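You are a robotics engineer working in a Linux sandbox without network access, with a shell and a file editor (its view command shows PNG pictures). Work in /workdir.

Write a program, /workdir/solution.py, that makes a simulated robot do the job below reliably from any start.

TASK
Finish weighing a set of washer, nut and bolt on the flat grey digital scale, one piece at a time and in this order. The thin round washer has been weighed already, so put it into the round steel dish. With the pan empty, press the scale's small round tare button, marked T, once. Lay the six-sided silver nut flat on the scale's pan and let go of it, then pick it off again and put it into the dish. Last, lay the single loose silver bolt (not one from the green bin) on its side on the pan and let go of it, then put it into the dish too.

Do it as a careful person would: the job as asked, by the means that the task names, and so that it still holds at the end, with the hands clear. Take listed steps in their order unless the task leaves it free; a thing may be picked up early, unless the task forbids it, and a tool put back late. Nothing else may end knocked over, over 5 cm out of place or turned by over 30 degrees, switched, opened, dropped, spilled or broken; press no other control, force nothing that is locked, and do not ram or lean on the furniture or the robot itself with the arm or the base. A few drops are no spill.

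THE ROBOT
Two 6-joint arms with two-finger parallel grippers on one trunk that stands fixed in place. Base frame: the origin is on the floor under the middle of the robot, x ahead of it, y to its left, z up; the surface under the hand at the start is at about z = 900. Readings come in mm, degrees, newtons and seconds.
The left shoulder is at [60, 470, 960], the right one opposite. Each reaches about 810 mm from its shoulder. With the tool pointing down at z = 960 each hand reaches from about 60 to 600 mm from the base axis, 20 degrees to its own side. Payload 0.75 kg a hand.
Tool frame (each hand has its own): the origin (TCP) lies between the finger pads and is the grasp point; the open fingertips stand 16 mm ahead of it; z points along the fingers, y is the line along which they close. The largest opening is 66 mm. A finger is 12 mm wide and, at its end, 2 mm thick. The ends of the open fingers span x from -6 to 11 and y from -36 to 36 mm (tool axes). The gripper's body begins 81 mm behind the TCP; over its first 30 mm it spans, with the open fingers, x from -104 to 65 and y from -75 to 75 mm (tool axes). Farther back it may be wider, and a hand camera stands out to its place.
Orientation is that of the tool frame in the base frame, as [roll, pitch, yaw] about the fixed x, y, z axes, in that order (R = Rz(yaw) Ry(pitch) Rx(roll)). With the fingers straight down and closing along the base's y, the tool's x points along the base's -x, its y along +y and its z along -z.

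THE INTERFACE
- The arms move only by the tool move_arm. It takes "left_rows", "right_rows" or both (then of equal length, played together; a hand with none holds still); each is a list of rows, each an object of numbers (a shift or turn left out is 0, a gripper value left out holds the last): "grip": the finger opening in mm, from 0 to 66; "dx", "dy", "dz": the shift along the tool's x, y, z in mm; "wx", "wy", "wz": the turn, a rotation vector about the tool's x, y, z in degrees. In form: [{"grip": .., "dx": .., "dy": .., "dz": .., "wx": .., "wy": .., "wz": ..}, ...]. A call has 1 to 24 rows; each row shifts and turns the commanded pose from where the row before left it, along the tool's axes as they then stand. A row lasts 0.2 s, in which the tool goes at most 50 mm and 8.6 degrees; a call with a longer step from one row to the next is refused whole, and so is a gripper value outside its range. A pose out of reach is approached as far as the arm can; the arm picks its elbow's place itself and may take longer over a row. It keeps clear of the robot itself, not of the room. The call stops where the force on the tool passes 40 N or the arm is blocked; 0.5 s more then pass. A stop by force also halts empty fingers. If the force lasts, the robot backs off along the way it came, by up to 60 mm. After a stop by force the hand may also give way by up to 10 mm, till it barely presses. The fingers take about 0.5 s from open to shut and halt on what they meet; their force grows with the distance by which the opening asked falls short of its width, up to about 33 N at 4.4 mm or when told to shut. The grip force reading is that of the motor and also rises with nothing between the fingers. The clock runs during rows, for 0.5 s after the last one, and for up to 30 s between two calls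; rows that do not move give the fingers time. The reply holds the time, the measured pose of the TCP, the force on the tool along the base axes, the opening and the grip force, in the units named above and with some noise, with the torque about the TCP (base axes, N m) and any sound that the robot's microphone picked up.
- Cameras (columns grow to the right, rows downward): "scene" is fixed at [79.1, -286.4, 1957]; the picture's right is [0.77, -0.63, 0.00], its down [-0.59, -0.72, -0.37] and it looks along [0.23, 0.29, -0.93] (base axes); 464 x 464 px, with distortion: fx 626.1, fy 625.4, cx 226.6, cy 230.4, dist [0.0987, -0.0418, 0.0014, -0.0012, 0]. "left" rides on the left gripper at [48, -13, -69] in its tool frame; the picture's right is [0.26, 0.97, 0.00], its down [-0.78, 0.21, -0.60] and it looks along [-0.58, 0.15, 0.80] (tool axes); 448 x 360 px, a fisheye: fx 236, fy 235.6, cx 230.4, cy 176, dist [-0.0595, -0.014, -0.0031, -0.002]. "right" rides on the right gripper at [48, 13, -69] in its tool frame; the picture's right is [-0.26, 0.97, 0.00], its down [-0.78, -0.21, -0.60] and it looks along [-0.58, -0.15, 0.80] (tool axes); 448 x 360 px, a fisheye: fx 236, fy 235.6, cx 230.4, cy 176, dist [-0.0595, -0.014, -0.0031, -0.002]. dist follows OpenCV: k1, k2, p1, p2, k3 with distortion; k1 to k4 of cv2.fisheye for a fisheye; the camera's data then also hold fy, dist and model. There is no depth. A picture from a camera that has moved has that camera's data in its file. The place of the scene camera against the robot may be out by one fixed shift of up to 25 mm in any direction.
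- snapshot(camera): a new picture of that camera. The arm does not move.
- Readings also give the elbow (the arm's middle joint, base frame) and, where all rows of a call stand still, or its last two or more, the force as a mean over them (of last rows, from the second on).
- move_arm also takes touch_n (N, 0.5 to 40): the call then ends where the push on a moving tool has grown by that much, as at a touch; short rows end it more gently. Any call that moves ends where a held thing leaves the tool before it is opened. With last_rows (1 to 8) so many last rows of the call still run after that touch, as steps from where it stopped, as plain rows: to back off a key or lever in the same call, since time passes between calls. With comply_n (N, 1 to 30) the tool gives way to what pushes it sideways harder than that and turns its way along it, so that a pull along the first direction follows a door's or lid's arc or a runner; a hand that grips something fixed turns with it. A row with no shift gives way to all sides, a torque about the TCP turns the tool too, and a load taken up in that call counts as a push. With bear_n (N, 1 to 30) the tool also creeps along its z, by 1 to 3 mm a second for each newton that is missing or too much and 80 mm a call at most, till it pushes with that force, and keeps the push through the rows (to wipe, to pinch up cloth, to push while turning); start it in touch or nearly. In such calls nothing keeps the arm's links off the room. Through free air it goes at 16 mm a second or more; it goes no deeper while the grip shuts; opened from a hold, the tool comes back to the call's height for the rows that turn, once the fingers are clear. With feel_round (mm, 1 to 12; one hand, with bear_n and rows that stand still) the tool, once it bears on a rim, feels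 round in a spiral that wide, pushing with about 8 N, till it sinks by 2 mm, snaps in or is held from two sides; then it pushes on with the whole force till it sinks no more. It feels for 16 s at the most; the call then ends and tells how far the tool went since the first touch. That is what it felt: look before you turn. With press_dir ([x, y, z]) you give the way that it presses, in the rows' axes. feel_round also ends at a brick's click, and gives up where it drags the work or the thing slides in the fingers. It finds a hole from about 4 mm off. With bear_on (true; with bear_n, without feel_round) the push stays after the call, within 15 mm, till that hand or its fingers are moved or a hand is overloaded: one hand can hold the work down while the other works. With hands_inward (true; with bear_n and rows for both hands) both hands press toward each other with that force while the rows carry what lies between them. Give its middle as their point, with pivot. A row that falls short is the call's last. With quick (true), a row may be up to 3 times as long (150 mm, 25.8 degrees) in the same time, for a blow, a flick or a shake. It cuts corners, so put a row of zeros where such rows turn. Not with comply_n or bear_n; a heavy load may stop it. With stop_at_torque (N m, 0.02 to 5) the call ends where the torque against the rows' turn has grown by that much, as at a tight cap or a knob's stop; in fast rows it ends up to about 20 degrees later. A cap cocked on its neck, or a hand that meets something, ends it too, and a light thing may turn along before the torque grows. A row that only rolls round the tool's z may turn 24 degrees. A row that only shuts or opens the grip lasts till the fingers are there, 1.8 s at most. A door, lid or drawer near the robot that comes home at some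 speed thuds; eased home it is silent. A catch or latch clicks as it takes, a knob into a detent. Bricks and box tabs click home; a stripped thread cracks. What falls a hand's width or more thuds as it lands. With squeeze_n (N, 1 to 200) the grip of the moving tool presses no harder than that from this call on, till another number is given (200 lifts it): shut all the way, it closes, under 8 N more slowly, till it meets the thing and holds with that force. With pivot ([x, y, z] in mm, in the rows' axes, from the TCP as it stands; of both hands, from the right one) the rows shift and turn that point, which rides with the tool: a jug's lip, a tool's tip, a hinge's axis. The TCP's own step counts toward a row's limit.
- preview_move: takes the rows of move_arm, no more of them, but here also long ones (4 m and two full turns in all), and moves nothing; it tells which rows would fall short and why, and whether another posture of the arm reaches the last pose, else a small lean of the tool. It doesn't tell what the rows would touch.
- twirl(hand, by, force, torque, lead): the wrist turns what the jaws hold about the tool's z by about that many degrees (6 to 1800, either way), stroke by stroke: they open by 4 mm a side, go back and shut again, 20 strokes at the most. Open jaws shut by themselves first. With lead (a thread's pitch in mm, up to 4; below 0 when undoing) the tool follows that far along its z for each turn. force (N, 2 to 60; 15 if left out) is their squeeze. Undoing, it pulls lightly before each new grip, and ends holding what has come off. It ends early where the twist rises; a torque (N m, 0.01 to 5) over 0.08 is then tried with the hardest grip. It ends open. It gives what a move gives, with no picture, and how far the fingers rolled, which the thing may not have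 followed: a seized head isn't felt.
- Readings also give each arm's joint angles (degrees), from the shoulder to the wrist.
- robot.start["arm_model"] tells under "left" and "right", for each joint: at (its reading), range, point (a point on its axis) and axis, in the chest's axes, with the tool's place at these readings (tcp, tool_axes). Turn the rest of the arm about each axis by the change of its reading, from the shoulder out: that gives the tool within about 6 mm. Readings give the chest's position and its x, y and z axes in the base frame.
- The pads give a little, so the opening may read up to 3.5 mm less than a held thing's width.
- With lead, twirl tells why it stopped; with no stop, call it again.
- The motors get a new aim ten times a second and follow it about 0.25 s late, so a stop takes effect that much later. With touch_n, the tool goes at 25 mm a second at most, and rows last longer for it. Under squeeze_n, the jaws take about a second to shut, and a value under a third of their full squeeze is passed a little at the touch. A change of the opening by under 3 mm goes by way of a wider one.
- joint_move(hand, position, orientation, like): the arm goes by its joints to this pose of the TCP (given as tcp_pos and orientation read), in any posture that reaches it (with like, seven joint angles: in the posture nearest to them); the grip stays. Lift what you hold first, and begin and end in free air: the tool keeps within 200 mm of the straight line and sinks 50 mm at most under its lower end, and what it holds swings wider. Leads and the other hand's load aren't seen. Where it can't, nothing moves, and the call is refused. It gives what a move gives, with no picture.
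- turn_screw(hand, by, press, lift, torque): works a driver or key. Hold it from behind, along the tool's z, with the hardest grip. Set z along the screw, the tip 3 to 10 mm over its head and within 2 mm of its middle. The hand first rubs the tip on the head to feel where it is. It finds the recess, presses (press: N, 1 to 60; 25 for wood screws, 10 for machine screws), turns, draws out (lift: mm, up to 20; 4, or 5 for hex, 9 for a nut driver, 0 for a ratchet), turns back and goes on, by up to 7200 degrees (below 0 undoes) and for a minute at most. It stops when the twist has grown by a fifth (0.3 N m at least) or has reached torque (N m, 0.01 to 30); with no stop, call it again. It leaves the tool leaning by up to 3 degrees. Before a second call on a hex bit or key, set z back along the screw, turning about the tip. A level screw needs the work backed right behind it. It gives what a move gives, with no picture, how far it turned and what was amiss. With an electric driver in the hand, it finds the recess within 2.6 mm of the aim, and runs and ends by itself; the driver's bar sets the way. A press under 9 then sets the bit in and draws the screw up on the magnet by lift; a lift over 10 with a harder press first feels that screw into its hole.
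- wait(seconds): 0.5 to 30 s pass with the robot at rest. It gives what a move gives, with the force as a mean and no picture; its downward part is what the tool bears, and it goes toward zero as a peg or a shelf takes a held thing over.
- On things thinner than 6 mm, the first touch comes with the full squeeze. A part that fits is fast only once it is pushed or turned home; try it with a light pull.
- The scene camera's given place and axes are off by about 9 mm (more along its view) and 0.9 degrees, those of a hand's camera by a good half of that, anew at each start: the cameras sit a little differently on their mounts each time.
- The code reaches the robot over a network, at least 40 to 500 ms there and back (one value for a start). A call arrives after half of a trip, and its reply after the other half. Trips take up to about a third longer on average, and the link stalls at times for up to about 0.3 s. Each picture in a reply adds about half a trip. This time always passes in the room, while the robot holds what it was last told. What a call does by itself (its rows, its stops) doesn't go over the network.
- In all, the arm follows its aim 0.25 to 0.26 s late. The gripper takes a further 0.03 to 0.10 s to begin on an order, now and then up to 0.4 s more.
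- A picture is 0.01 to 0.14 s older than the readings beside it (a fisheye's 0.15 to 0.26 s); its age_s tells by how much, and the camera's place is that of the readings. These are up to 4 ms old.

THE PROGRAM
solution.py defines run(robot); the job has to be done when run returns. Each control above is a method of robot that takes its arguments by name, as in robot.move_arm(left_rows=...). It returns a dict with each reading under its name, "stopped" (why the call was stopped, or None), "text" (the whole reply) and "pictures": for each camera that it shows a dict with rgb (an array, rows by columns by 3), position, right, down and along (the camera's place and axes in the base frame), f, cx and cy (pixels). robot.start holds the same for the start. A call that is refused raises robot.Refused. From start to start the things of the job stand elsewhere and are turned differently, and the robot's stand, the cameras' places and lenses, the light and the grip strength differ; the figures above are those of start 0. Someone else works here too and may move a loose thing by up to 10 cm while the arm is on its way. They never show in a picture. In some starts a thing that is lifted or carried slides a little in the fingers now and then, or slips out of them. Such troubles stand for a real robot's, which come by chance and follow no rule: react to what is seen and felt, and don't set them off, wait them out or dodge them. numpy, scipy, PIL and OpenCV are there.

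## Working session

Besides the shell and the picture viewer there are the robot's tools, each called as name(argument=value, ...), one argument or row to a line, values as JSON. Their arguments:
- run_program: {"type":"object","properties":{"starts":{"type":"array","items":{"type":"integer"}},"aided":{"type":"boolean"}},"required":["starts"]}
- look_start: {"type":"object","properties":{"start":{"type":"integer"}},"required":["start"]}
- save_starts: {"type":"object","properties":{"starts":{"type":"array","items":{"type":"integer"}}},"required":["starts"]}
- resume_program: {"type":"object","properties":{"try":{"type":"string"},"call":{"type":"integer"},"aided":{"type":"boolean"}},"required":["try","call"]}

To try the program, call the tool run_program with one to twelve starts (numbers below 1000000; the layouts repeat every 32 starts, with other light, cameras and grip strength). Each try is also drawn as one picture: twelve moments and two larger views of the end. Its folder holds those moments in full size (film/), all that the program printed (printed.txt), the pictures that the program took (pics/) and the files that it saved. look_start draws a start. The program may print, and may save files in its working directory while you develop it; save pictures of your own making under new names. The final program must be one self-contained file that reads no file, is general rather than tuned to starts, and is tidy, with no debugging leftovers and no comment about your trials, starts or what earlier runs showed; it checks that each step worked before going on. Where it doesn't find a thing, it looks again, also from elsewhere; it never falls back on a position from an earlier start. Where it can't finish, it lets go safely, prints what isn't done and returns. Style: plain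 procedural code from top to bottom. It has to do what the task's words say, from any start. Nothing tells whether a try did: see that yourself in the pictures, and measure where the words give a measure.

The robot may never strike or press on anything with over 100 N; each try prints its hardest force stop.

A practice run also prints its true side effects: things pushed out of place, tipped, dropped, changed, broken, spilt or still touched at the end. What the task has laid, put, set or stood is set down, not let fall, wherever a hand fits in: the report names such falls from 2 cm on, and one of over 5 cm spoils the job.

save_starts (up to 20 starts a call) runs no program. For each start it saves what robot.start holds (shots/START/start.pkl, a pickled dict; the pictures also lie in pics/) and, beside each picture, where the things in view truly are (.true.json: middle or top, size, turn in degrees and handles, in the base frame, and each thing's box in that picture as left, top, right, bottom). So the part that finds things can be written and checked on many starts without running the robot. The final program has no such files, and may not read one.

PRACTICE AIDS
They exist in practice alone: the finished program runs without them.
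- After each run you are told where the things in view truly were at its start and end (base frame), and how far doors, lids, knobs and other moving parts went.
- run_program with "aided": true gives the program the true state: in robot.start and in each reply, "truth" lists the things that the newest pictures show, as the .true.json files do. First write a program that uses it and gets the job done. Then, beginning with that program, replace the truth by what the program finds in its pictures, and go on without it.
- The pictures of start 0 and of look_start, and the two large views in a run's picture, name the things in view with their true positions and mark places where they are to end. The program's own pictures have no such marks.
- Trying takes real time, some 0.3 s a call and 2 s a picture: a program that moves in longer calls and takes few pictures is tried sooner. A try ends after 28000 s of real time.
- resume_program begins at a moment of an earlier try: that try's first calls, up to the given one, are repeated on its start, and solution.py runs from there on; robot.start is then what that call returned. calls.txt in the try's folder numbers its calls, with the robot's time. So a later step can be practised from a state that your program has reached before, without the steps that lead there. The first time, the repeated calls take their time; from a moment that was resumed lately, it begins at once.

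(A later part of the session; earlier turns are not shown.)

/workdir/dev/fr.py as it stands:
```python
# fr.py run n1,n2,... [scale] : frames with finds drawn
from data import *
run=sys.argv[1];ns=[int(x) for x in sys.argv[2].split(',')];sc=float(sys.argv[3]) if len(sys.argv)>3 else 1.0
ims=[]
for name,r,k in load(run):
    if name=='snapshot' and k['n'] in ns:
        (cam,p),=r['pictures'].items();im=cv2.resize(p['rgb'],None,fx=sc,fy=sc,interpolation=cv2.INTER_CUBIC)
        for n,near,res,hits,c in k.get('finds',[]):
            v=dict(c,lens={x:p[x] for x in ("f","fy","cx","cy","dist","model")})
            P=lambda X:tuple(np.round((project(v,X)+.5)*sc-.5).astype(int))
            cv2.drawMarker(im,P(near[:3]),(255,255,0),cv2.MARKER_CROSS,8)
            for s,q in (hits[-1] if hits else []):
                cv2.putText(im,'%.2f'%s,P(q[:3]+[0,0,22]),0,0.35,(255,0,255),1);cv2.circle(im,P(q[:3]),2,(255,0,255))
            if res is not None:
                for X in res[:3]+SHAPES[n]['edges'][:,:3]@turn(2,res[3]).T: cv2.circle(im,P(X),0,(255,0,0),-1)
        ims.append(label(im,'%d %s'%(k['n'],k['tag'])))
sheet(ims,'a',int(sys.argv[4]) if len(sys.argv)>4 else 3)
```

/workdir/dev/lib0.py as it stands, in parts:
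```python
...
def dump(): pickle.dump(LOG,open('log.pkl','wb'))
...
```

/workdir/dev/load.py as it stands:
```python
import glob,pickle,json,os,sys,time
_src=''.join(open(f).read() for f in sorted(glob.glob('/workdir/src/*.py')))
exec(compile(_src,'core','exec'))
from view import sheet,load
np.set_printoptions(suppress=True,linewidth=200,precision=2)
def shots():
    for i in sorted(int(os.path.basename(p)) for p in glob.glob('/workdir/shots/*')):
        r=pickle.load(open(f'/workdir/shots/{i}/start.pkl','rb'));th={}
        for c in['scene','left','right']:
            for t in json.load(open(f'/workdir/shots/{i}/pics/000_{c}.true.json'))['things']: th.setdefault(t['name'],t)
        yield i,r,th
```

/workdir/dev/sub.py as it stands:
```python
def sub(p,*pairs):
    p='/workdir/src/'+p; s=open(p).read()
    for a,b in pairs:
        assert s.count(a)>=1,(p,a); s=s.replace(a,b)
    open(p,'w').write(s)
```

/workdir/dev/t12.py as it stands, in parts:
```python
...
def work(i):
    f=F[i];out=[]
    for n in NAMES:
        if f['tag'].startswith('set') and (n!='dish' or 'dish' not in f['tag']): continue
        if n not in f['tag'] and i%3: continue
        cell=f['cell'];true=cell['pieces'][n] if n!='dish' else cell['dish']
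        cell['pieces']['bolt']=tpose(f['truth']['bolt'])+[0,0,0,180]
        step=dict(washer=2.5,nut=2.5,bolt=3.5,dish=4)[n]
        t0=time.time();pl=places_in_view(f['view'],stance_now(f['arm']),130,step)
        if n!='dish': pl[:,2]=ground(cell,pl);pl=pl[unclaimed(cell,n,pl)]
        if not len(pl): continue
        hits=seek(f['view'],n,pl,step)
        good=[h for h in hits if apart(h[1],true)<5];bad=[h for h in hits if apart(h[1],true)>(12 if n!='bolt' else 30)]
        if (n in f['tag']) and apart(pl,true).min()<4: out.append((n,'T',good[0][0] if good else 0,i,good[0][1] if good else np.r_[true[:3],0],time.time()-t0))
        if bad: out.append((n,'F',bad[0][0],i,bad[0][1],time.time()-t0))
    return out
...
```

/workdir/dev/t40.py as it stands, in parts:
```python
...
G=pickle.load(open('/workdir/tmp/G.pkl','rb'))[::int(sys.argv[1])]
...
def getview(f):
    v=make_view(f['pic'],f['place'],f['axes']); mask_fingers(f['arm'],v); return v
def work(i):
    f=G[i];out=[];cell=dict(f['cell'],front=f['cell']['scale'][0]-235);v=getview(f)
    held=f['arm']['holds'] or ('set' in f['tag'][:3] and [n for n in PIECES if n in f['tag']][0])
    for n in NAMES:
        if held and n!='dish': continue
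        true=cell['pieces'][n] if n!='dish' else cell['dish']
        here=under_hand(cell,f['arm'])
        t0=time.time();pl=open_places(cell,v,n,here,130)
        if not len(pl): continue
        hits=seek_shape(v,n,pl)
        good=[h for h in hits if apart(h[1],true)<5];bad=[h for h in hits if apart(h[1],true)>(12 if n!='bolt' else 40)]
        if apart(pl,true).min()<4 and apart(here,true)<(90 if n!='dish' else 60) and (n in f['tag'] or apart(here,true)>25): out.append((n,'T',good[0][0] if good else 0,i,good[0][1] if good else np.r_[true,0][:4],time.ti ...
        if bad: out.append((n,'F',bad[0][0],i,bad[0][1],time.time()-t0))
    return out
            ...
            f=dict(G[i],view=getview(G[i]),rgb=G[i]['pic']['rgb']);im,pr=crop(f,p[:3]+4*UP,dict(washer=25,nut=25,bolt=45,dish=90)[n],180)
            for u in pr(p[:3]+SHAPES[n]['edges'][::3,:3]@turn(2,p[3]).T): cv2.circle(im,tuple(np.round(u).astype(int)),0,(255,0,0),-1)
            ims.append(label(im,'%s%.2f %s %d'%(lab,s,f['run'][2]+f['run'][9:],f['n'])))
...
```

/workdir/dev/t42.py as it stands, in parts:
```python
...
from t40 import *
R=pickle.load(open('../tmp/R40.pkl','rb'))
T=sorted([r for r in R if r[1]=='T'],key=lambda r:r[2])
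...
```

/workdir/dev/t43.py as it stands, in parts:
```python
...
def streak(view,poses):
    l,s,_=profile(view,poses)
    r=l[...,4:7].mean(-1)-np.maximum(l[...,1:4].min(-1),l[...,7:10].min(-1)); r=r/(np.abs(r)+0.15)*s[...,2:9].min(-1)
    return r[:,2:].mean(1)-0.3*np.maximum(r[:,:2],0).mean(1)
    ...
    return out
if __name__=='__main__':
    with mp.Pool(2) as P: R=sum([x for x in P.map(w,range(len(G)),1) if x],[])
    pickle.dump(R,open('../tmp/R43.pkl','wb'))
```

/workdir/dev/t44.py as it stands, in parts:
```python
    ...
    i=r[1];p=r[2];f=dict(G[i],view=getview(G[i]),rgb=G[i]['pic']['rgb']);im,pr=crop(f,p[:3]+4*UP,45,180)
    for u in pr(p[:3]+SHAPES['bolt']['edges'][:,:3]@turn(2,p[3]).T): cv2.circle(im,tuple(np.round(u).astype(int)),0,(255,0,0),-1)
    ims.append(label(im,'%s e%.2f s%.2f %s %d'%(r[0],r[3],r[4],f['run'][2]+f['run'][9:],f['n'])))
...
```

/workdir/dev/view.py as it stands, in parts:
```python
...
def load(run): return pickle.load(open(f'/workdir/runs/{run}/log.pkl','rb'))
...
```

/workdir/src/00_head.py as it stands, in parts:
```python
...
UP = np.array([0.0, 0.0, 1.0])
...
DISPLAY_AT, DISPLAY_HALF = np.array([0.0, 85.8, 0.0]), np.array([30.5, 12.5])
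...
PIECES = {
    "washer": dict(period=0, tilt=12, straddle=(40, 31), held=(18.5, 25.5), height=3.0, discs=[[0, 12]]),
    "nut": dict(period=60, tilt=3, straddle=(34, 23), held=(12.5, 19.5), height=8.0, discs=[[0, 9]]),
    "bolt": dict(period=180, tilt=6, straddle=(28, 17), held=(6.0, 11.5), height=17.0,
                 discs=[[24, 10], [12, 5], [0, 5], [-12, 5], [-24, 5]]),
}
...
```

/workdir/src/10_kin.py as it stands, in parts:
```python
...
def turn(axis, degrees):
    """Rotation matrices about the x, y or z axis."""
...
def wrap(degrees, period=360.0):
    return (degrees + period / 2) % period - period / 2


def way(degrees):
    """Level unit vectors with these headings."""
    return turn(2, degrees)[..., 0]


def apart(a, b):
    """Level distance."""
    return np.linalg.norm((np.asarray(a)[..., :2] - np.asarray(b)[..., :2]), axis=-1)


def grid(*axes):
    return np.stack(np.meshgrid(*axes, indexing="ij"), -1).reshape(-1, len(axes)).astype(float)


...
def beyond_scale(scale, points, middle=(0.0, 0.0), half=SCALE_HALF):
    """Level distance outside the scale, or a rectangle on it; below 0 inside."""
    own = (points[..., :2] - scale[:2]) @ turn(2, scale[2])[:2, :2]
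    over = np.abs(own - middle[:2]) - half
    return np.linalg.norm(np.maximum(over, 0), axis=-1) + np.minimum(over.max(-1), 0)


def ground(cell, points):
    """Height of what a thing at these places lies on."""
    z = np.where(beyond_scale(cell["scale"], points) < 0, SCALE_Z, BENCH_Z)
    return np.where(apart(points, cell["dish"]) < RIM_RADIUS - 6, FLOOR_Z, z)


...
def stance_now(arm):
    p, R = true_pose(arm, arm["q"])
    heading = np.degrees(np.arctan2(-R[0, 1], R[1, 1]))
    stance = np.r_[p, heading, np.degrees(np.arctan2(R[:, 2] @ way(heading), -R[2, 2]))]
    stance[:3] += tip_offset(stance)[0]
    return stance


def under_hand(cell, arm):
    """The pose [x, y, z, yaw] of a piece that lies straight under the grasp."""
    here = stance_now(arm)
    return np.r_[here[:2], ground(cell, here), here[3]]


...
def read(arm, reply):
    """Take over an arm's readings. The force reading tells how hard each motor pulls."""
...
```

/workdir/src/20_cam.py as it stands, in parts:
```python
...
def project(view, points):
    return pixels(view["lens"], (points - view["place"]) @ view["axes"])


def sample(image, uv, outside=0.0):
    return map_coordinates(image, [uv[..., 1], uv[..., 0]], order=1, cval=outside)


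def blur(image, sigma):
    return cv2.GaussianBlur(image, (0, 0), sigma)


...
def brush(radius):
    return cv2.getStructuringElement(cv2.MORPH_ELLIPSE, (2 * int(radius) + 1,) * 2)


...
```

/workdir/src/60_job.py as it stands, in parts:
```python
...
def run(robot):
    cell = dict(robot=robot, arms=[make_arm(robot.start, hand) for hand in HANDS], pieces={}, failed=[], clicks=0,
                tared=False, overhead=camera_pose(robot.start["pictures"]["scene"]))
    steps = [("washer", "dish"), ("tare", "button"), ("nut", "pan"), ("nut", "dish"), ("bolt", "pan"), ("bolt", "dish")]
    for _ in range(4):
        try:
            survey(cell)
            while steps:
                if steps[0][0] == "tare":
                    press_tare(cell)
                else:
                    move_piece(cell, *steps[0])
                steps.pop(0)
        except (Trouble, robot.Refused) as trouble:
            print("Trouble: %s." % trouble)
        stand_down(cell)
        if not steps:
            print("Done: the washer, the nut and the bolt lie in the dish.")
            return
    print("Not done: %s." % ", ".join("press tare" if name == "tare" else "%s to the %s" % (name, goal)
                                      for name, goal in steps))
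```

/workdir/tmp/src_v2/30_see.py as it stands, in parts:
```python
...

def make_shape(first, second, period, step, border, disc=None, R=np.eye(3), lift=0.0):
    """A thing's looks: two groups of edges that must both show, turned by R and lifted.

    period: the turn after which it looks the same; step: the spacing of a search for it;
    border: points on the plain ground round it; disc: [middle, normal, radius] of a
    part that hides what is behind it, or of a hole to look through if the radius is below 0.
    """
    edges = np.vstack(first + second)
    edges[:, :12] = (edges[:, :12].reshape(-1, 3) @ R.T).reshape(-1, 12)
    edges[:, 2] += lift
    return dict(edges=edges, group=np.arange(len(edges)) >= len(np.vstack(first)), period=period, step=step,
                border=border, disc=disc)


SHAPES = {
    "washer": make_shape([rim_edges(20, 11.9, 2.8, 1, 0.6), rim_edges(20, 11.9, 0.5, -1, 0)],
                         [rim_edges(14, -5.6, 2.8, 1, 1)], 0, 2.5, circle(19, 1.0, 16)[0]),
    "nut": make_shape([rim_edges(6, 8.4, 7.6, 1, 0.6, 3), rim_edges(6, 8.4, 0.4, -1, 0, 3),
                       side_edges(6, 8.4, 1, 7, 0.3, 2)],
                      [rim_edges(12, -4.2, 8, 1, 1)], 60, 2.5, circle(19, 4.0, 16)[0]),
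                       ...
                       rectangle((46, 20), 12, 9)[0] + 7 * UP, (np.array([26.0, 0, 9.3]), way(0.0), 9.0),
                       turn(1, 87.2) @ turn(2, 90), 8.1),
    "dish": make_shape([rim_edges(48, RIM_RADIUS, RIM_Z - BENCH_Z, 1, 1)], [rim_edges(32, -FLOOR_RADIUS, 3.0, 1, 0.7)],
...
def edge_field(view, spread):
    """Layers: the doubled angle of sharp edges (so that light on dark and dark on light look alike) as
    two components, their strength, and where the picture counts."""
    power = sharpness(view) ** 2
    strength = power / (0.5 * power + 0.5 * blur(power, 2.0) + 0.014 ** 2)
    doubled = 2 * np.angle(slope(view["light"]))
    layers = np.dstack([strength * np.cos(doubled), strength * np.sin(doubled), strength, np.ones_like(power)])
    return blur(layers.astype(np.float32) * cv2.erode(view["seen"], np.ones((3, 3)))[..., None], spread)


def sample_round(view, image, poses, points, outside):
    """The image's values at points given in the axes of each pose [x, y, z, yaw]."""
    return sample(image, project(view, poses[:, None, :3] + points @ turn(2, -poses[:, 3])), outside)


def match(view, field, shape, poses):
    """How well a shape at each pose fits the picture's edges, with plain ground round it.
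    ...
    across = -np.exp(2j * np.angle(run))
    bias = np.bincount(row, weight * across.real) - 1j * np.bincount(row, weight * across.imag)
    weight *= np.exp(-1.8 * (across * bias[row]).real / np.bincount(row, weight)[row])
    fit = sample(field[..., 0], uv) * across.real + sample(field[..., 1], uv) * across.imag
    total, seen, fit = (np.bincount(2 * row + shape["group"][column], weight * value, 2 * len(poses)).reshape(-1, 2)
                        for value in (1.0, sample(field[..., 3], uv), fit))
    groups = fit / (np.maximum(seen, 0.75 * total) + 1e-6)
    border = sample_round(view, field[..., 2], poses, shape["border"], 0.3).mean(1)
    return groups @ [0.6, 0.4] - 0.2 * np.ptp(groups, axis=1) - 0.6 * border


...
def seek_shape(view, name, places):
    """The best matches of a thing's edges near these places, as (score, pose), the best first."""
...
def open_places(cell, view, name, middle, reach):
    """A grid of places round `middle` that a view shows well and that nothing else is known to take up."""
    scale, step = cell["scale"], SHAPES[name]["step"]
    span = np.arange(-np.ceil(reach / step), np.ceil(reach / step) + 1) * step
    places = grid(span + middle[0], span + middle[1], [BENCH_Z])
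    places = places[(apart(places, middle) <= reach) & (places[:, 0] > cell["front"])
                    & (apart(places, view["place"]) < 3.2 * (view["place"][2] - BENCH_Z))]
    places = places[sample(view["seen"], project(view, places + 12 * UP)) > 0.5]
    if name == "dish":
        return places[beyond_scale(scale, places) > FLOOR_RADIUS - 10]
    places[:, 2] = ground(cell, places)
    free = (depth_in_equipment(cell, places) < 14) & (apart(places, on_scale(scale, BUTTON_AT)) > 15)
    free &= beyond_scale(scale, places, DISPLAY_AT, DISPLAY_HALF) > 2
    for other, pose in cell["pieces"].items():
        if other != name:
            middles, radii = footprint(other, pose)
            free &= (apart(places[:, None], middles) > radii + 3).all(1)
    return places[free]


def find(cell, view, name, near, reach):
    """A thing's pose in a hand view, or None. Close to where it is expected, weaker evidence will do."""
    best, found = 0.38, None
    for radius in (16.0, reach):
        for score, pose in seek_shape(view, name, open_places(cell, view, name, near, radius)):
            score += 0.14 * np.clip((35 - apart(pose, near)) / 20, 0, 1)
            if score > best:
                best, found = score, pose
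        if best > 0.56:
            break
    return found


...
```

View /workdir/tmp/a.png

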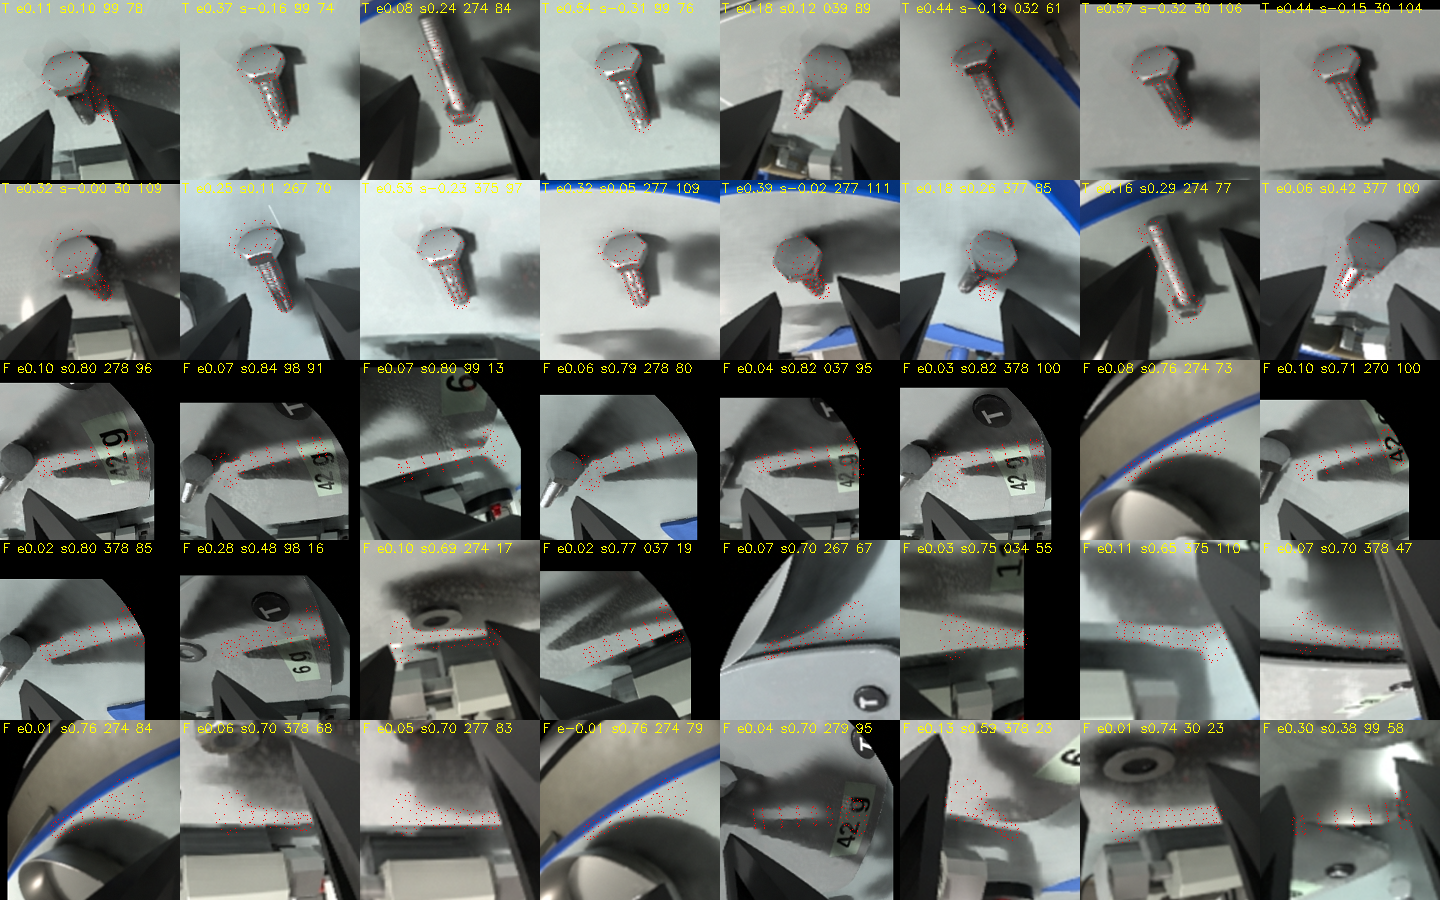

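```bash
cd /workdir/dev; cat > t45.py <<'E'
import sys; sys.argv=['x','1','bolt']
from t43 import *
C={}
for r in pickle.load(open('../tmp/R40.pkl','rb')):
    if r[1]=='F' or r[2]: C.setdefault(r[3],[]).append((r[1],r[4]))
for r in pickle.load(open('../tmp/R43.pkl','rb')): C.setdefault(r[1],[]).append((r[0],r[2]))
def shank(view,poses,offs,stations=np.arange(-26,19,4.)):
    axis = poses[:, None, :3] + stations[:,None]*way(poses[:,3])[:,None] + (6.6+0.049*stations)[:,None]*UP
    across = np.cross(way(poses[:, 3]), view["place"] - poses[:, :3]); across/=np.linalg.norm(across,axis=1)[:,None]
    uv=project(view,axis); side=project(view,axis+across[:,None])-uv
    return uv[:,:,None]+np.array(offs)[:,None]*side[:,:,None]
def feats(v,P):
    fine=edge_field(v,0.6);sh=SHAPES['bolt'];out={}
    out['edge']=match(v,fine,sh,P)
    out['border']=sample_round(v,fine[...,2],P,sh['border'],0.3).mean(1)
    g=dict(sh,group=np.ones_like(sh['group']));
    out['streak']=streak(v,P)
    at=shank(v,P,[-2,0,2]);L=v['light'];seen=sample(v['seen'],at)
    def agg(name,img):
        x=(sample(img,at)*seen).mean(-1);out[name]=x.mean(1);out[name+'_tip']=x[:,:6].mean(1);out[name+'_min']=np.minimum(x[:,:4].mean(1),np.maximum(x[:,4:8].mean(1),0))
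    agg('sharp',fine[...,2])
    for s in (1.0,2.0):
        hp=blur(np.abs(L-blur(L,s)),1.0);agg('hp%d'%s,hp/(hp+0.02*s))
    for b in (2,4,6):
        op,cl=(cv2.morphologyEx(L,k,brush(b)) for k in(cv2.MORPH_OPEN,cv2.MORPH_CLOSE));c=blur(cl-op,1);agg('busy%d'%b,c/(c+.2));c=blur(L-op,1);agg('shiny%d'%b,c/(c+.15))
    t=blur(v['tint'],1);o=shank(v,P,[-11,11]);out['tint']=np.clip(sample(t,o).min(-1)-sample(t,at).mean(-1),-.08,.08).mean(1)*10
    out['side']=sample(fine[...,2],shank(v,P,[-12,12])).mean((1,2))
    return out
def w(i):
    v=getview(G[i]);P=np.array([c[1] for c in C[i]]);F=feats(v,P)
    return [(i,C[i][k][0],P[k],{n:F[n][k] for n in F}) for k in range(len(P))]
if __name__=='__main__':
    with mp.Pool(2) as P: R=sum(P.map(w,sorted(C),4),[])
    pickle.dump(R,open('../tmp/R45.pkl','wb'))
E
time python3 t45.py; cat > t46.py <<'E'
import pickle,numpy as np,itertools
from scipy.optimize import minimize
np.set_printoptions(suppress=True,linewidth=200,precision=2)
R=pickle.load(open('../tmp/R45.pkl','rb'));N=list(R[0][3])
X=np.array([[r[3][n] for n in N] for r in R]);T=np.array([r[1]=='T' for r in R]);I=np.array([r[0] for r in R])
ti=np.unique(I[T],return_inverse=True)[1]
def scores(w,c):
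    s=X[:,c]@w[:-1]+w[-1];t=np.full(ti.max()+1,-99.);np.maximum.at(t,ti,s[T]);return t,s[~T]
def fit(c):
    def loss(w):
        t,f=scores(w,c);return 2*np.logaddexp(0,-t).sum()+np.logaddexp(0,f).sum()+0.004*(w[:-1]**2).sum()
    r=minimize(loss,np.r_[np.ones(len(c)),-1]);return r.fun,r.x
cur=[0]
for _ in range(5):
    res=sorted([(fit(cur+[k])[0],k) for k in range(len(N)) if k not in cur]);print([(round(a,1),N[k]) for a,k in res[:5]])
    cur.append(res[0][1]);l,w=fit(cur);t,f=scores(w,cur);print([N[k] for k in cur],w/w[0],'\n  T',np.sort(t)[:8]/w[0],np.median(t)/w[0],'\n  F',np.sort(f)[::-1][:8]/w[0])
E
python3 t46.py
```

```text
[(np.float64(66.9), 'shiny4'), (np.float64(74.3), 'sharp'), (np.float64(74.8), 'shiny4_min'), (np.float64(81.1), 'sharp_min'), (np.float64(89.0), 'shiny6')]
['edge', 'shiny4'] [ 1.    1.24 -0.62] 
  T [-0.19 -0.12 -0.1  -0.08 -0.07 -0.05 -0.03 -0.01] 0.33169191884376475 
  F [0.05 0.04 0.04 0.04 0.03 0.03 0.01 0.  ]
[(np.float64(50.4), 'sharp_min'), (np.float64(52.6), 'sharp'), (np.float64(54.2), 'sharp_tip'), (np.float64(55.6), 'tint'), (np.float64(59.6), 'hp1_min')]
['edge', 'shiny4', 'sharp_min'] [ 1.    0.83  0.45 -0.69] 
  T [-0.11 -0.09 -0.06 -0.04 -0.04 -0.02 -0.    0.02] 0.3487598284163917 
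  F [0.09 0.08 0.05 0.04 0.04 0.03 0.02 0.  ]
[(np.float64(43.9), 'tint'), (np.float64(45.4), 'shiny2_tip'), (np.float64(46.3), 'streak'), (np.float64(46.9), 'shiny6'), (np.float64(46.9), 'busy2_tip')]
['edge', 'shiny4', 'sharp_min', 'tint'] [ 1.    0.83  0.43  0.17 -0.7 ] 
  T [-0.14 -0.1  -0.07 -0.01  0.02  0.03  0.04  0.04] 0.36979624734432404 
  F [ 0.15  0.09  0.06  0.04  0.04  0.03 -0.01 -0.01]
[(np.float64(38.5), 'shiny6'), (np.float64(38.6), 'shiny2_tip'), (np.float64(39.2), 'border'), (np.float64(39.2), 'streak'), (np.float64(39.5), 'busy2_tip')]
['edge', 'shiny4', 'sharp_min', 'tint', 'shiny6'] [ 1.    0.06  0.52  0.19  0.71 -0.79] 
  T [-0.18 -0.03 -0.03  0.    0.02  0.04  0.05  0.05] 0.3624835371231279 
  F [ 0.16  0.06  0.06  0.04  0.01  0.   -0.   -0.  ]
[(np.float64(33.9), 'shiny2_tip'), (np.float64(35.0), 'busy2_tip'), (np.float64(35.5), 'border'), (np.float64(35.7), 'shiny4_tip'), (np.float64(36.3), 'busy2_min')]
['edge', 'shiny4', 'sharp_min', 'tint', 'shiny6', 'shiny2_tip'] [ 1.    0.32  0.57  0.18  0.61 -0.63 -0.75] 
  T [-0.15 -0.02  0.01  0.04  0.04  0.05  0.05  0.05] 0.3413083558190867 
  F [ 0.07  0.04  0.03  0.01  0.01  0.   -0.02 -0.02]
real	0m14.524s
user	0m23.578s
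sys	0m3.496s
```

```bash
cd /workdir/dev; python3 - <<'E'
from sub import sub
sub('30_see.py',
('''def make_shape(first, second, period, step, border, disc=None, R=np.eye(3), lift=0.0):''','''def make_shape(first, second, period, step, border, disc=None, thread=None, R=np.eye(3), lift=0.0):'''),
('''    part that hides what is behind it, or of a hole to look through if the radius is below 0.
''','''    part that hides what is behind it, or of a hole to look through if the radius is below 0;
    thread: points on a part that glints.
'''),
("border=border, disc=disc)","border=border, disc=disc, thread=thread)"),
("""                       turn(1, 87.2) @ turn(2, 90), 8.1),""","""                       grid(np.arange(-26, 19, 4), [-2, 0, 2], [6.5]), turn(1, 87.2) @ turn(2, 90), 8.1),"""),
('''    two components, their strength, and where the picture counts."""''','''    two components, their strength, where the picture counts, and where it glints."""'''),
("""    layers = np.dstack([strength * np.cos(doubled), strength * np.sin(doubled), strength, np.ones_like(power)])
""","""    shine = blur(cv2.morphologyEx(view["light"], cv2.MORPH_TOPHAT, brush(5)), 1.0)
    layers = np.dstack([strength * np.cos(doubled), strength * np.sin(doubled), strength, np.ones_like(power),
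                        0.8 * shine / (shine + 0.15) + 0.45 * strength])
"""),
("""    return groups @ [0.6, 0.4] - 0.2 * np.ptp(groups, axis=1) - 0.6 * border
""","""    score = groups @ [0.6, 0.4] - 0.2 * np.ptp(groups, axis=1) - 0.6 * border
    if shape["thread"] is None:
        return score
    return 0.7 * (score + sample_round(view, field[..., 4], poses, shape["thread"], 0.0).mean(1)) - 0.17
"""))
s=open('t40.py').read()
s=s.replace("good=[h for h in hits if apart(h[1],true)<5]","good=[h for h in hits if (apart(h[1],true)<5 if n!='bolt' else (np.abs(((h[1][:3]-true[:3])@turn(2,true[3]))[:2])<[10,4.5]).all() and abs(wrap(h[1][3]-true[3],180))<10)]")
s=s.replace("        t0=time.time();","        if n not in f['tag'] and i%3: continue\n        t0=time.time();")
s=s.replace("good[0][1] if good else np.r_[true,0][:4]","good[0][1] if good else hits[0][1]").replace("edges'][::3,:3]","edges'][:,:3]")
open('t40.py','w').write(s)
E
time python3 t40.py 1 bolt
```

```text
bolt time 2.22 144 true [0.   0.   0.   0.   0.   0.25 0.34 0.41 0.41 0.42 0.43 0.44 0.44 0.44 0.45 0.45 0.46 0.46 0.47 0.47] median 0.60 false 167 [0.52 0.47 0.44 0.43 0.43 0.42 0.42 0.4  0.39 0.39 0.39 0.39]
real	4m14.111s
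user	7m54.096s
sys	0m23.427s
```

View /workdir/tmp/a.png

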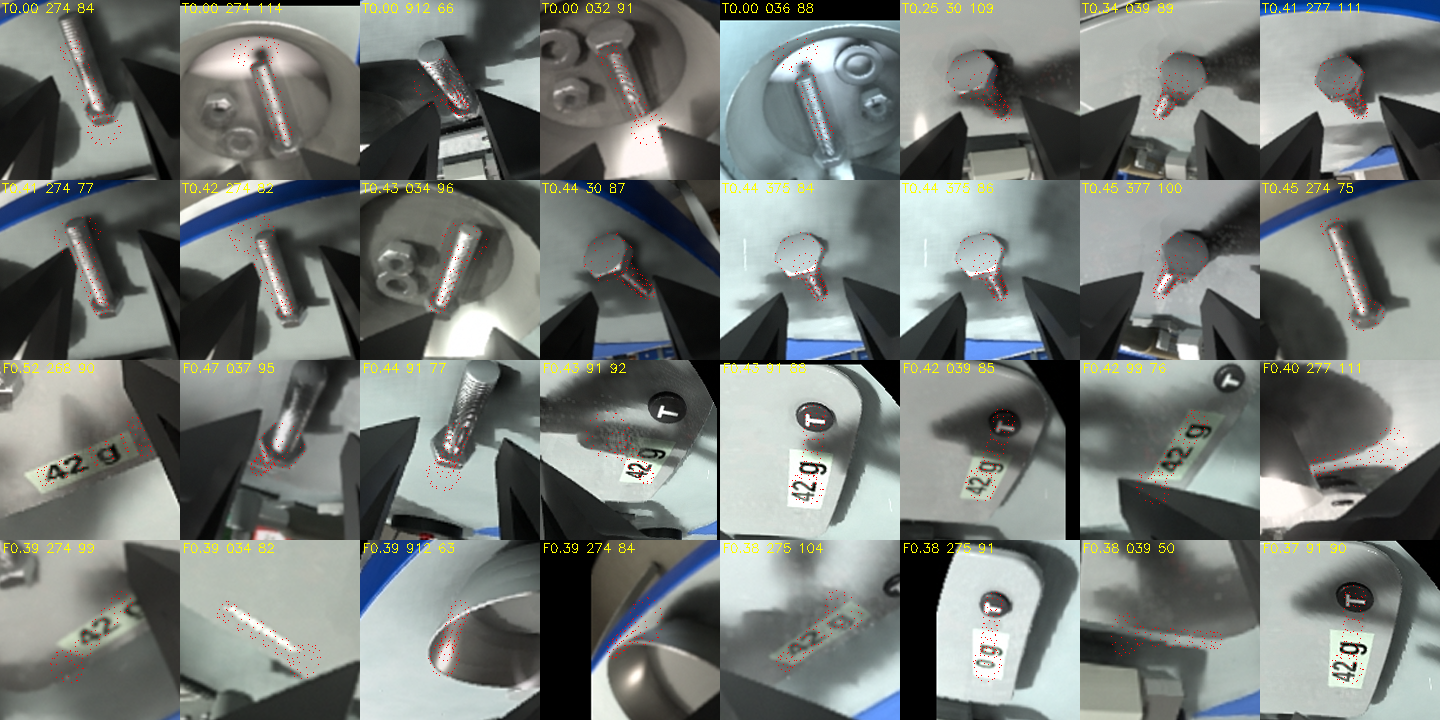

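```bash
cd /workdir/dev; python3 - <<'E'
from data import *
seen=set()
for run in sorted(glob.glob('/workdir/runs/01[23]_*')):
    L=load(os.path.basename(run))
    th={}
    for name,r,k in L[:12]:
        for t in r.get('truth') or []: th.setdefault(t['name'],t)
    print(run[-11:],[(n,th[n]['size'],th[n]['foot_top_z']) for n in PIECES if n in th])
print(th['bolt'])
E
python3 fr.py 012_start74 73,77,84,102,104,114 1 3; grep -n "calibrate\|bolt" ../runs/012_start74/notes.txt | head -30
```

```text
012_start67 [('washer', [24.0, 24.0, 3.0], [918.0, 921.0]), ('nut', [19.0, 16.0, 8.0], [900.0, 908.0]), ('bolt', [58.0, 20.0, 17.0], [900.0, 917.0])]
012_start68 [('washer', [24.0, 24.0, 3.0], [918.0, 921.0]), ('nut', [19.0, 16.0, 8.0], [900.0, 908.0]), ('bolt', [58.0, 20.0, 17.0], [900.0, 917.0])]
012_start70 [('washer', [24.0, 24.0, 3.0], [918.0, 921.0]), ('nut', [19.0, 16.0, 8.0], [900.0, 908.0]), ('bolt', [58.0, 20.0, 17.0], [900.0, 917.0])]
012_start74 [('washer', [24.0, 24.0, 3.0], [918.0, 921.0]), ('nut', [19.0, 16.0, 8.0], [900.0, 908.0]), ('bolt', [58.0, 20.0, 17.0], [900.0, 917.0])]
012_start75 [('washer', [24.0, 24.0, 3.0], [918.0, 921.0]), ('nut', [19.0, 16.0, 8.0], [900.0, 908.0]), ('bolt', [58.0, 20.0, 17.0], [900.0, 917.0])]
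012_start77 [('washer', [24.0, 24.0, 3.0], [918.0, 921.0]), ('nut', [19.0, 16.0, 8.0], [900.0, 908.0]), ('bolt', [58.0, 20.0, 17.0], [900.0, 917.0])]
012_start78 [('washer', [24.0, 24.0, 3.0], [918.0, 921.0]), ('nut', [19.0, 16.0, 8.0], [900.0, 908.0]), ('bolt', [58.0, 20.0, 17.0], [900.0, 917.0])]
012_start79 [('washer', [24.0, 24.0, 3.0], [918.0, 921.0]), ('nut', [19.0, 16.0, 8.0], [900.0, 908.0]), ('bolt', [58.0, 20.0, 17.0], [900.0, 917.0])]
/013_start0 [('washer', [24.0, 24.0, 3.0], [918.0, 921.0]), ('nut', [19.0, 16.0, 8.0], [900.0, 908.0]), ('bolt', [58.0, 20.0, 17.0], [900.0, 917.0])]
013_start75 [('washer', [24.0, 24.0, 3.0], [918.0, 921.0]), ('nut', [19.0, 16.0, 8.0], [900.0, 908.0]), ('bolt', [58.0, 20.0, 17.0], [900.0, 917.0])]
013_start77 [('washer', [24.0, 24.0, 3.0], [918.0, 921.0]), ('nut', [19.0, 16.0, 8.0], [900.0, 908.0]), ('bolt', [58.0, 20.0, 17.0], [900.0, 917.0])]
013_start78 [('washer', [24.0, 24.0, 3.0], [918.0, 921.0]), ('nut', [19.0, 16.0, 8.0], [900.0, 908.0]), ('bolt', [58.0, 20.0, 17.0], [900.0, 917.0])]
{'name': 'bolt', 'centre': [387.0, 156.0, 909.0], 'size': [58.0, 20.0, 17.0], 'yaw': -64.0, 'tilt': 0, 'foot_top_z': [900.0, 917.0]}
4:   9.0 sight_from_afar bolt [(0.43, [264.0, -18.0, 900.0, 0.0]), (0.39, [442.0, -197.0, 918.0, 0.0])]
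7:  26.4 calibrate right [-0.4, -0.7, 0.1, 2.8, -0.8, 2.8, -30.3, -12.2, -1.9] 4
51: 140.7 plan_transfer bolt pan right [263.5, -18.4, 900.0, 0.0, 10.0] 28
53: 146.9 find bolt #73 in home_in bolt d 15.2 [[0.4], [0.46, 0.4]]
54: 146.9 pick_up bolt again
55: 146.9 plan_transfer bolt pan right [249.5, -12.4, 900.0, 354.8, 10.0] 28
57: 153.2 find bolt #75 in home_in bolt d 10.0 [[0.36], [0.38, 0.36]]
59: 158.3 find bolt #77 in home_in bolt d 16.2 [[0.34], [0.34, 0.24]]
60: 158.3 pick_up bolt again
61: 158.3 plan_transfer bolt pan right [252.2, -21.4, 900.0, -5.2, 10.0] 28
63: 162.5 find bolt #79 in home_in bolt d 14.9 [[0.44]]
65: 166.9 find bolt #82 in home_in bolt d 14.8 [[0.38], [0.38, 0.2]]
67: 169.6 find bolt #84 in home_in bolt d 1.3 [[0.4], [0.32, 0.3]]
68: 177.4 pick_up bolt held 8.5
71: 193.5 find bolt #95 in move_piece bolt pan NONE [[0.24], [0.24, 0.17]]
73: 197.5 find bolt #97 in search bolt d 2.0 [[0.32], [0.32, 0.32]]
74: 197.5 search bolt [429.7, -125.1, 918.0, 55.8]
75: 197.5 move_piece bolt pan done
76: 197.5 plan_transfer bolt dish right [429.7, -125.1, 918.0, 55.8, 20.0] 28
78: 203.9 find bolt #99 in home_in bolt d 4.0 [[0.46]]
80: 208.1 find bolt #102 in home_in bolt d 1.3 [[0.43]]
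81: 215.3 pick_up bolt held 8.4
85: 230.5 find dish #114 in move_piece bolt dish d 0.4 [[0.65]]
86: 230.5 find bolt #114 in move_piece bolt dish NONE [[0.19], [0.22, 0.21]]
87: 230.5 move_piece bolt dish done
```

View /workdir/tmp/a.png

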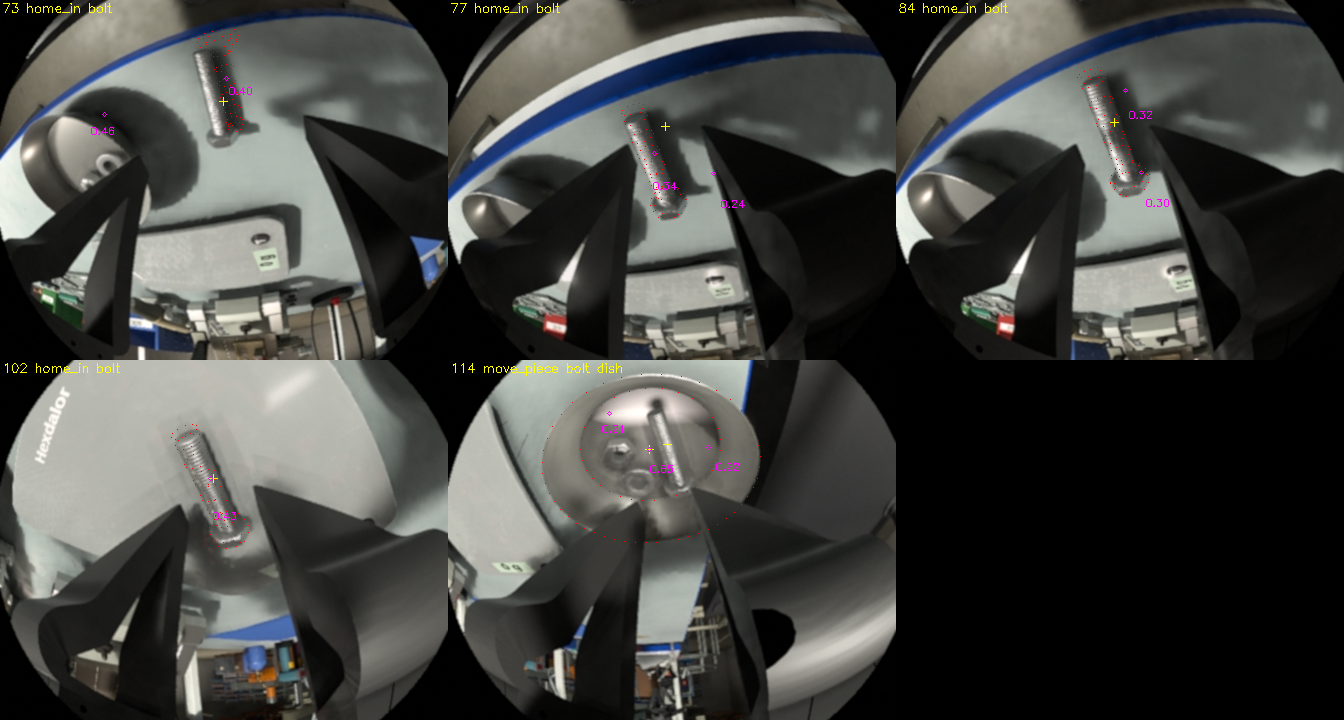

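```bash
cd /workdir/dev; python3 - <<'E'
from sub import sub
sub('30_see.py',("    free &= beyond_scale(scale, places, DISPLAY_AT, DISPLAY_HALF) > 2\n","    free &= beyond_scale(scale, places, DISPLAY_AT, DISPLAY_HALF) > (18 if name == \"bolt\" else 3)\n"))
E
cat > t47.py <<'E'
import sys; sys.argv=['x','1','washer']
from t40 import *
def w(i):
    f=G[i];out=[];cell=dict(f['cell'],front=f['cell']['scale'][0]-235);v=getview(f)
    if f['arm']['holds'] or 'set' in f['tag'][:3]: return out
    here=stance_now(f['arm']);rng=np.random.default_rng(i)
    for n in PIECES:
        true=cell['pieces'][n];h=here[2]-true[2]
        if n in f['tag'] and apart(here,true)<70:
            hits=seek_shape(v,n,open_places(cell,v,n,true,16))
            if hits: out.append((n,'dish' if apart(true,cell['dish'])<50 else 'high' if h>35 else 'low',hits[0][0],f['run'][2]+f['run'][9:],f['n']))
        if here[2]-ground(cell,here)>35:
            spot=under_hand(cell,f['arm'])+np.r_[rng.normal(0,15,2),0,0]
            if apart(spot,true)>(60 if n=='bolt' else 35):
                hits=seek_shape(v,n,open_places(cell,v,n,spot,16))
                if hits: out.append((n,'bg',hits[0][0],f['run'][2]+f['run'][9:],f['n']))
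    return out
with mp.Pool(2) as P: R=sum(P.map(w,range(len(G)),4),[])
for n in PIECES:
    for c in('high','low','dish','bg'):
        x=sorted([r for r in R if r[:2]==(n,c)],key=lambda r:r[2]*(-1 if c=='bg' else 1));print(n,c,len(x),np.array([r[2] for r in x[:10]]),'med %.2f'%np.median([r[2] for r in x]),[r[3:] for r in x[:3]])
E
time python3 t47.py
```

```text
washer high 25 [0.4  0.44 0.51 0.53 0.64 0.64 0.65 0.66 0.68 0.68] med 0.77 [('377', 20), ('30', 21), ('277', 12)]
washer low 24 [0.44 0.45 0.46 0.5  0.5  0.51 0.52 0.52 0.55 0.57] med 0.64 [('377', 22), ('039', 13), ('91', 13)]
washer dish 22 [0.27 0.34 0.35 0.36 0.38 0.38 0.41 0.41 0.45 0.47] med 0.49 [('274', 29), ('99', 23), ('036', 24)]
washer bg 207 [0.25 0.23 0.2  0.19 0.18 0.18 0.17 0.16 0.16 0.16] med 0.02 [('279', 45), ('275', 35), ('378', 51)]
nut high 79 [0.37 0.4  0.4  0.41 0.42 0.42 0.46 0.47 0.49 0.5 ] med 0.67 [('30', 64), ('98', 56), ('032', 45)]
nut low 49 [0.29 0.34 0.37 0.41 0.43 0.43 0.43 0.46 0.47 0.48] med 0.59 [('378', 47), ('30', 66), ('30', 51)]
nut dish 22 [0.26 0.3  0.32 0.34 0.36 0.37 0.38 0.4  0.4  0.4 ] med 0.41 [('278', 68), ('277', 95), ('036', 59)]
nut bg 177 [0.18 0.17 0.17 0.16 0.16 0.16 0.15 0.15 0.15 0.14] med 0.06 [('039', 87), ('274', 29), ('378', 37)]
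bolt high 72 [0.45 0.48 0.48 0.49 0.52 0.53 0.53 0.54 0.54 0.55] med 0.64 [('274', 75), ('30', 106), ('039', 85)]
bolt low 50 [0.23 0.32 0.38 0.4  0.41 0.41 0.43 0.44 0.44 0.44] med 0.55 [('30', 109), ('039', 89), ('274', 84)]
bolt dish 21 [0.43 0.46 0.46 0.46 0.48 0.48 0.53 0.55 0.55 0.56] med 0.56 [('034', 96), ('274', 114), ('98', 101)]
bolt bg 175 [0.29 0.28 0.27 0.26 0.26 0.24 0.24 0.24 0.24 0.23] med 0.10 [('274', 71), ('037', 65), ('036', 59)]
real	1m44.243s
user	3m18.417s
sys	0m5.969s
```

```bash
cd /workdir/dev; python3 - <<'E'
from sub import sub
sub('30_see.py',
('''    """A thing's pose in a hand view, or None. Close to where it is expected, weaker evidence will do."""
    best, found = 0.38, None
''','''    """A thing's pose in a hand view, or None.

    Close to where it is expected, weaker evidence will do; the more so if its place is known within a short reach.
    """
    best, found, trust = 0.38, None, 0.16 if reach < 50 else 0.06
'''),
("""            score += 0.14 * np.clip((35 - apart(pose, near)) / 20, 0, 1)
""","""            score += trust * np.clip((35 - apart(pose, near)) / 20, 0, 1)
            score -= 0.04 * sum(apart(pose, failed) < 12 for failed in cell["failed"])
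"""),
("        if best > 0.56:\n","        if best > 0.44 + trust:\n"))
sub('60_job.py',("""            print("Trouble: %s." % trouble)
""","""            print("Trouble: %s." % trouble)
            del cell["failed"][:-2]
"""))
E
grep -h "SOUND\|plan_press" ../runs/01[23]_*/notes.txt | head -40; cd ..; dev/build.sh dev/wrap.py
```

```text
  57.9 plan_press right [432.8, -8.6, 921.0, 75.0, 15.0]
  66.9 SOUND 31 click
  59.5 plan_press right [379.8, 54.2, 921.0, 60.0, 20.0]
  68.4 SOUND 32 click
  59.0 plan_press left [407.4, 77.9, 921.0, 315.0, 5.0]
  92.5 SOUND 40 click
  62.8 plan_press right [394.3, -22.7, 921.0, 60.0, 15.0]
  73.6 SOUND 35 click
  56.5 plan_press right [442.4, 20.1, 921.0, 60.0, 25.0]
  66.7 SOUND 32 click
  49.3 plan_press left [446.5, 55.8, 921.0, 315.0, 10.0]
  82.6 SOUND 38 click
  52.9 plan_press right [440.3, -10.6, 921.0, 45.0, 15.0]
  61.2 SOUND 31 click
  57.9 plan_press left [421.4, 70.4, 921.0, 330.0, 10.0]
  92.1 SOUND 41 click
  76.0 plan_press left [405.6, 87.0, 921.0, 285.0, 15.0]
  95.7 SOUND 42 click
  80.3 plan_press left [442.2, 20.4, 921.0, 315.0, 15.0]
  98.6 SOUND 42 click
  75.6 plan_press left [446.4, 56.0, 921.0, 315.0, 25.0]
  95.4 SOUND 43 click
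  76.9 plan_press right [441.1, -11.2, 921.0, 45.0, 20.0]
  85.0 SOUND 40 click
1519 solution.py
```

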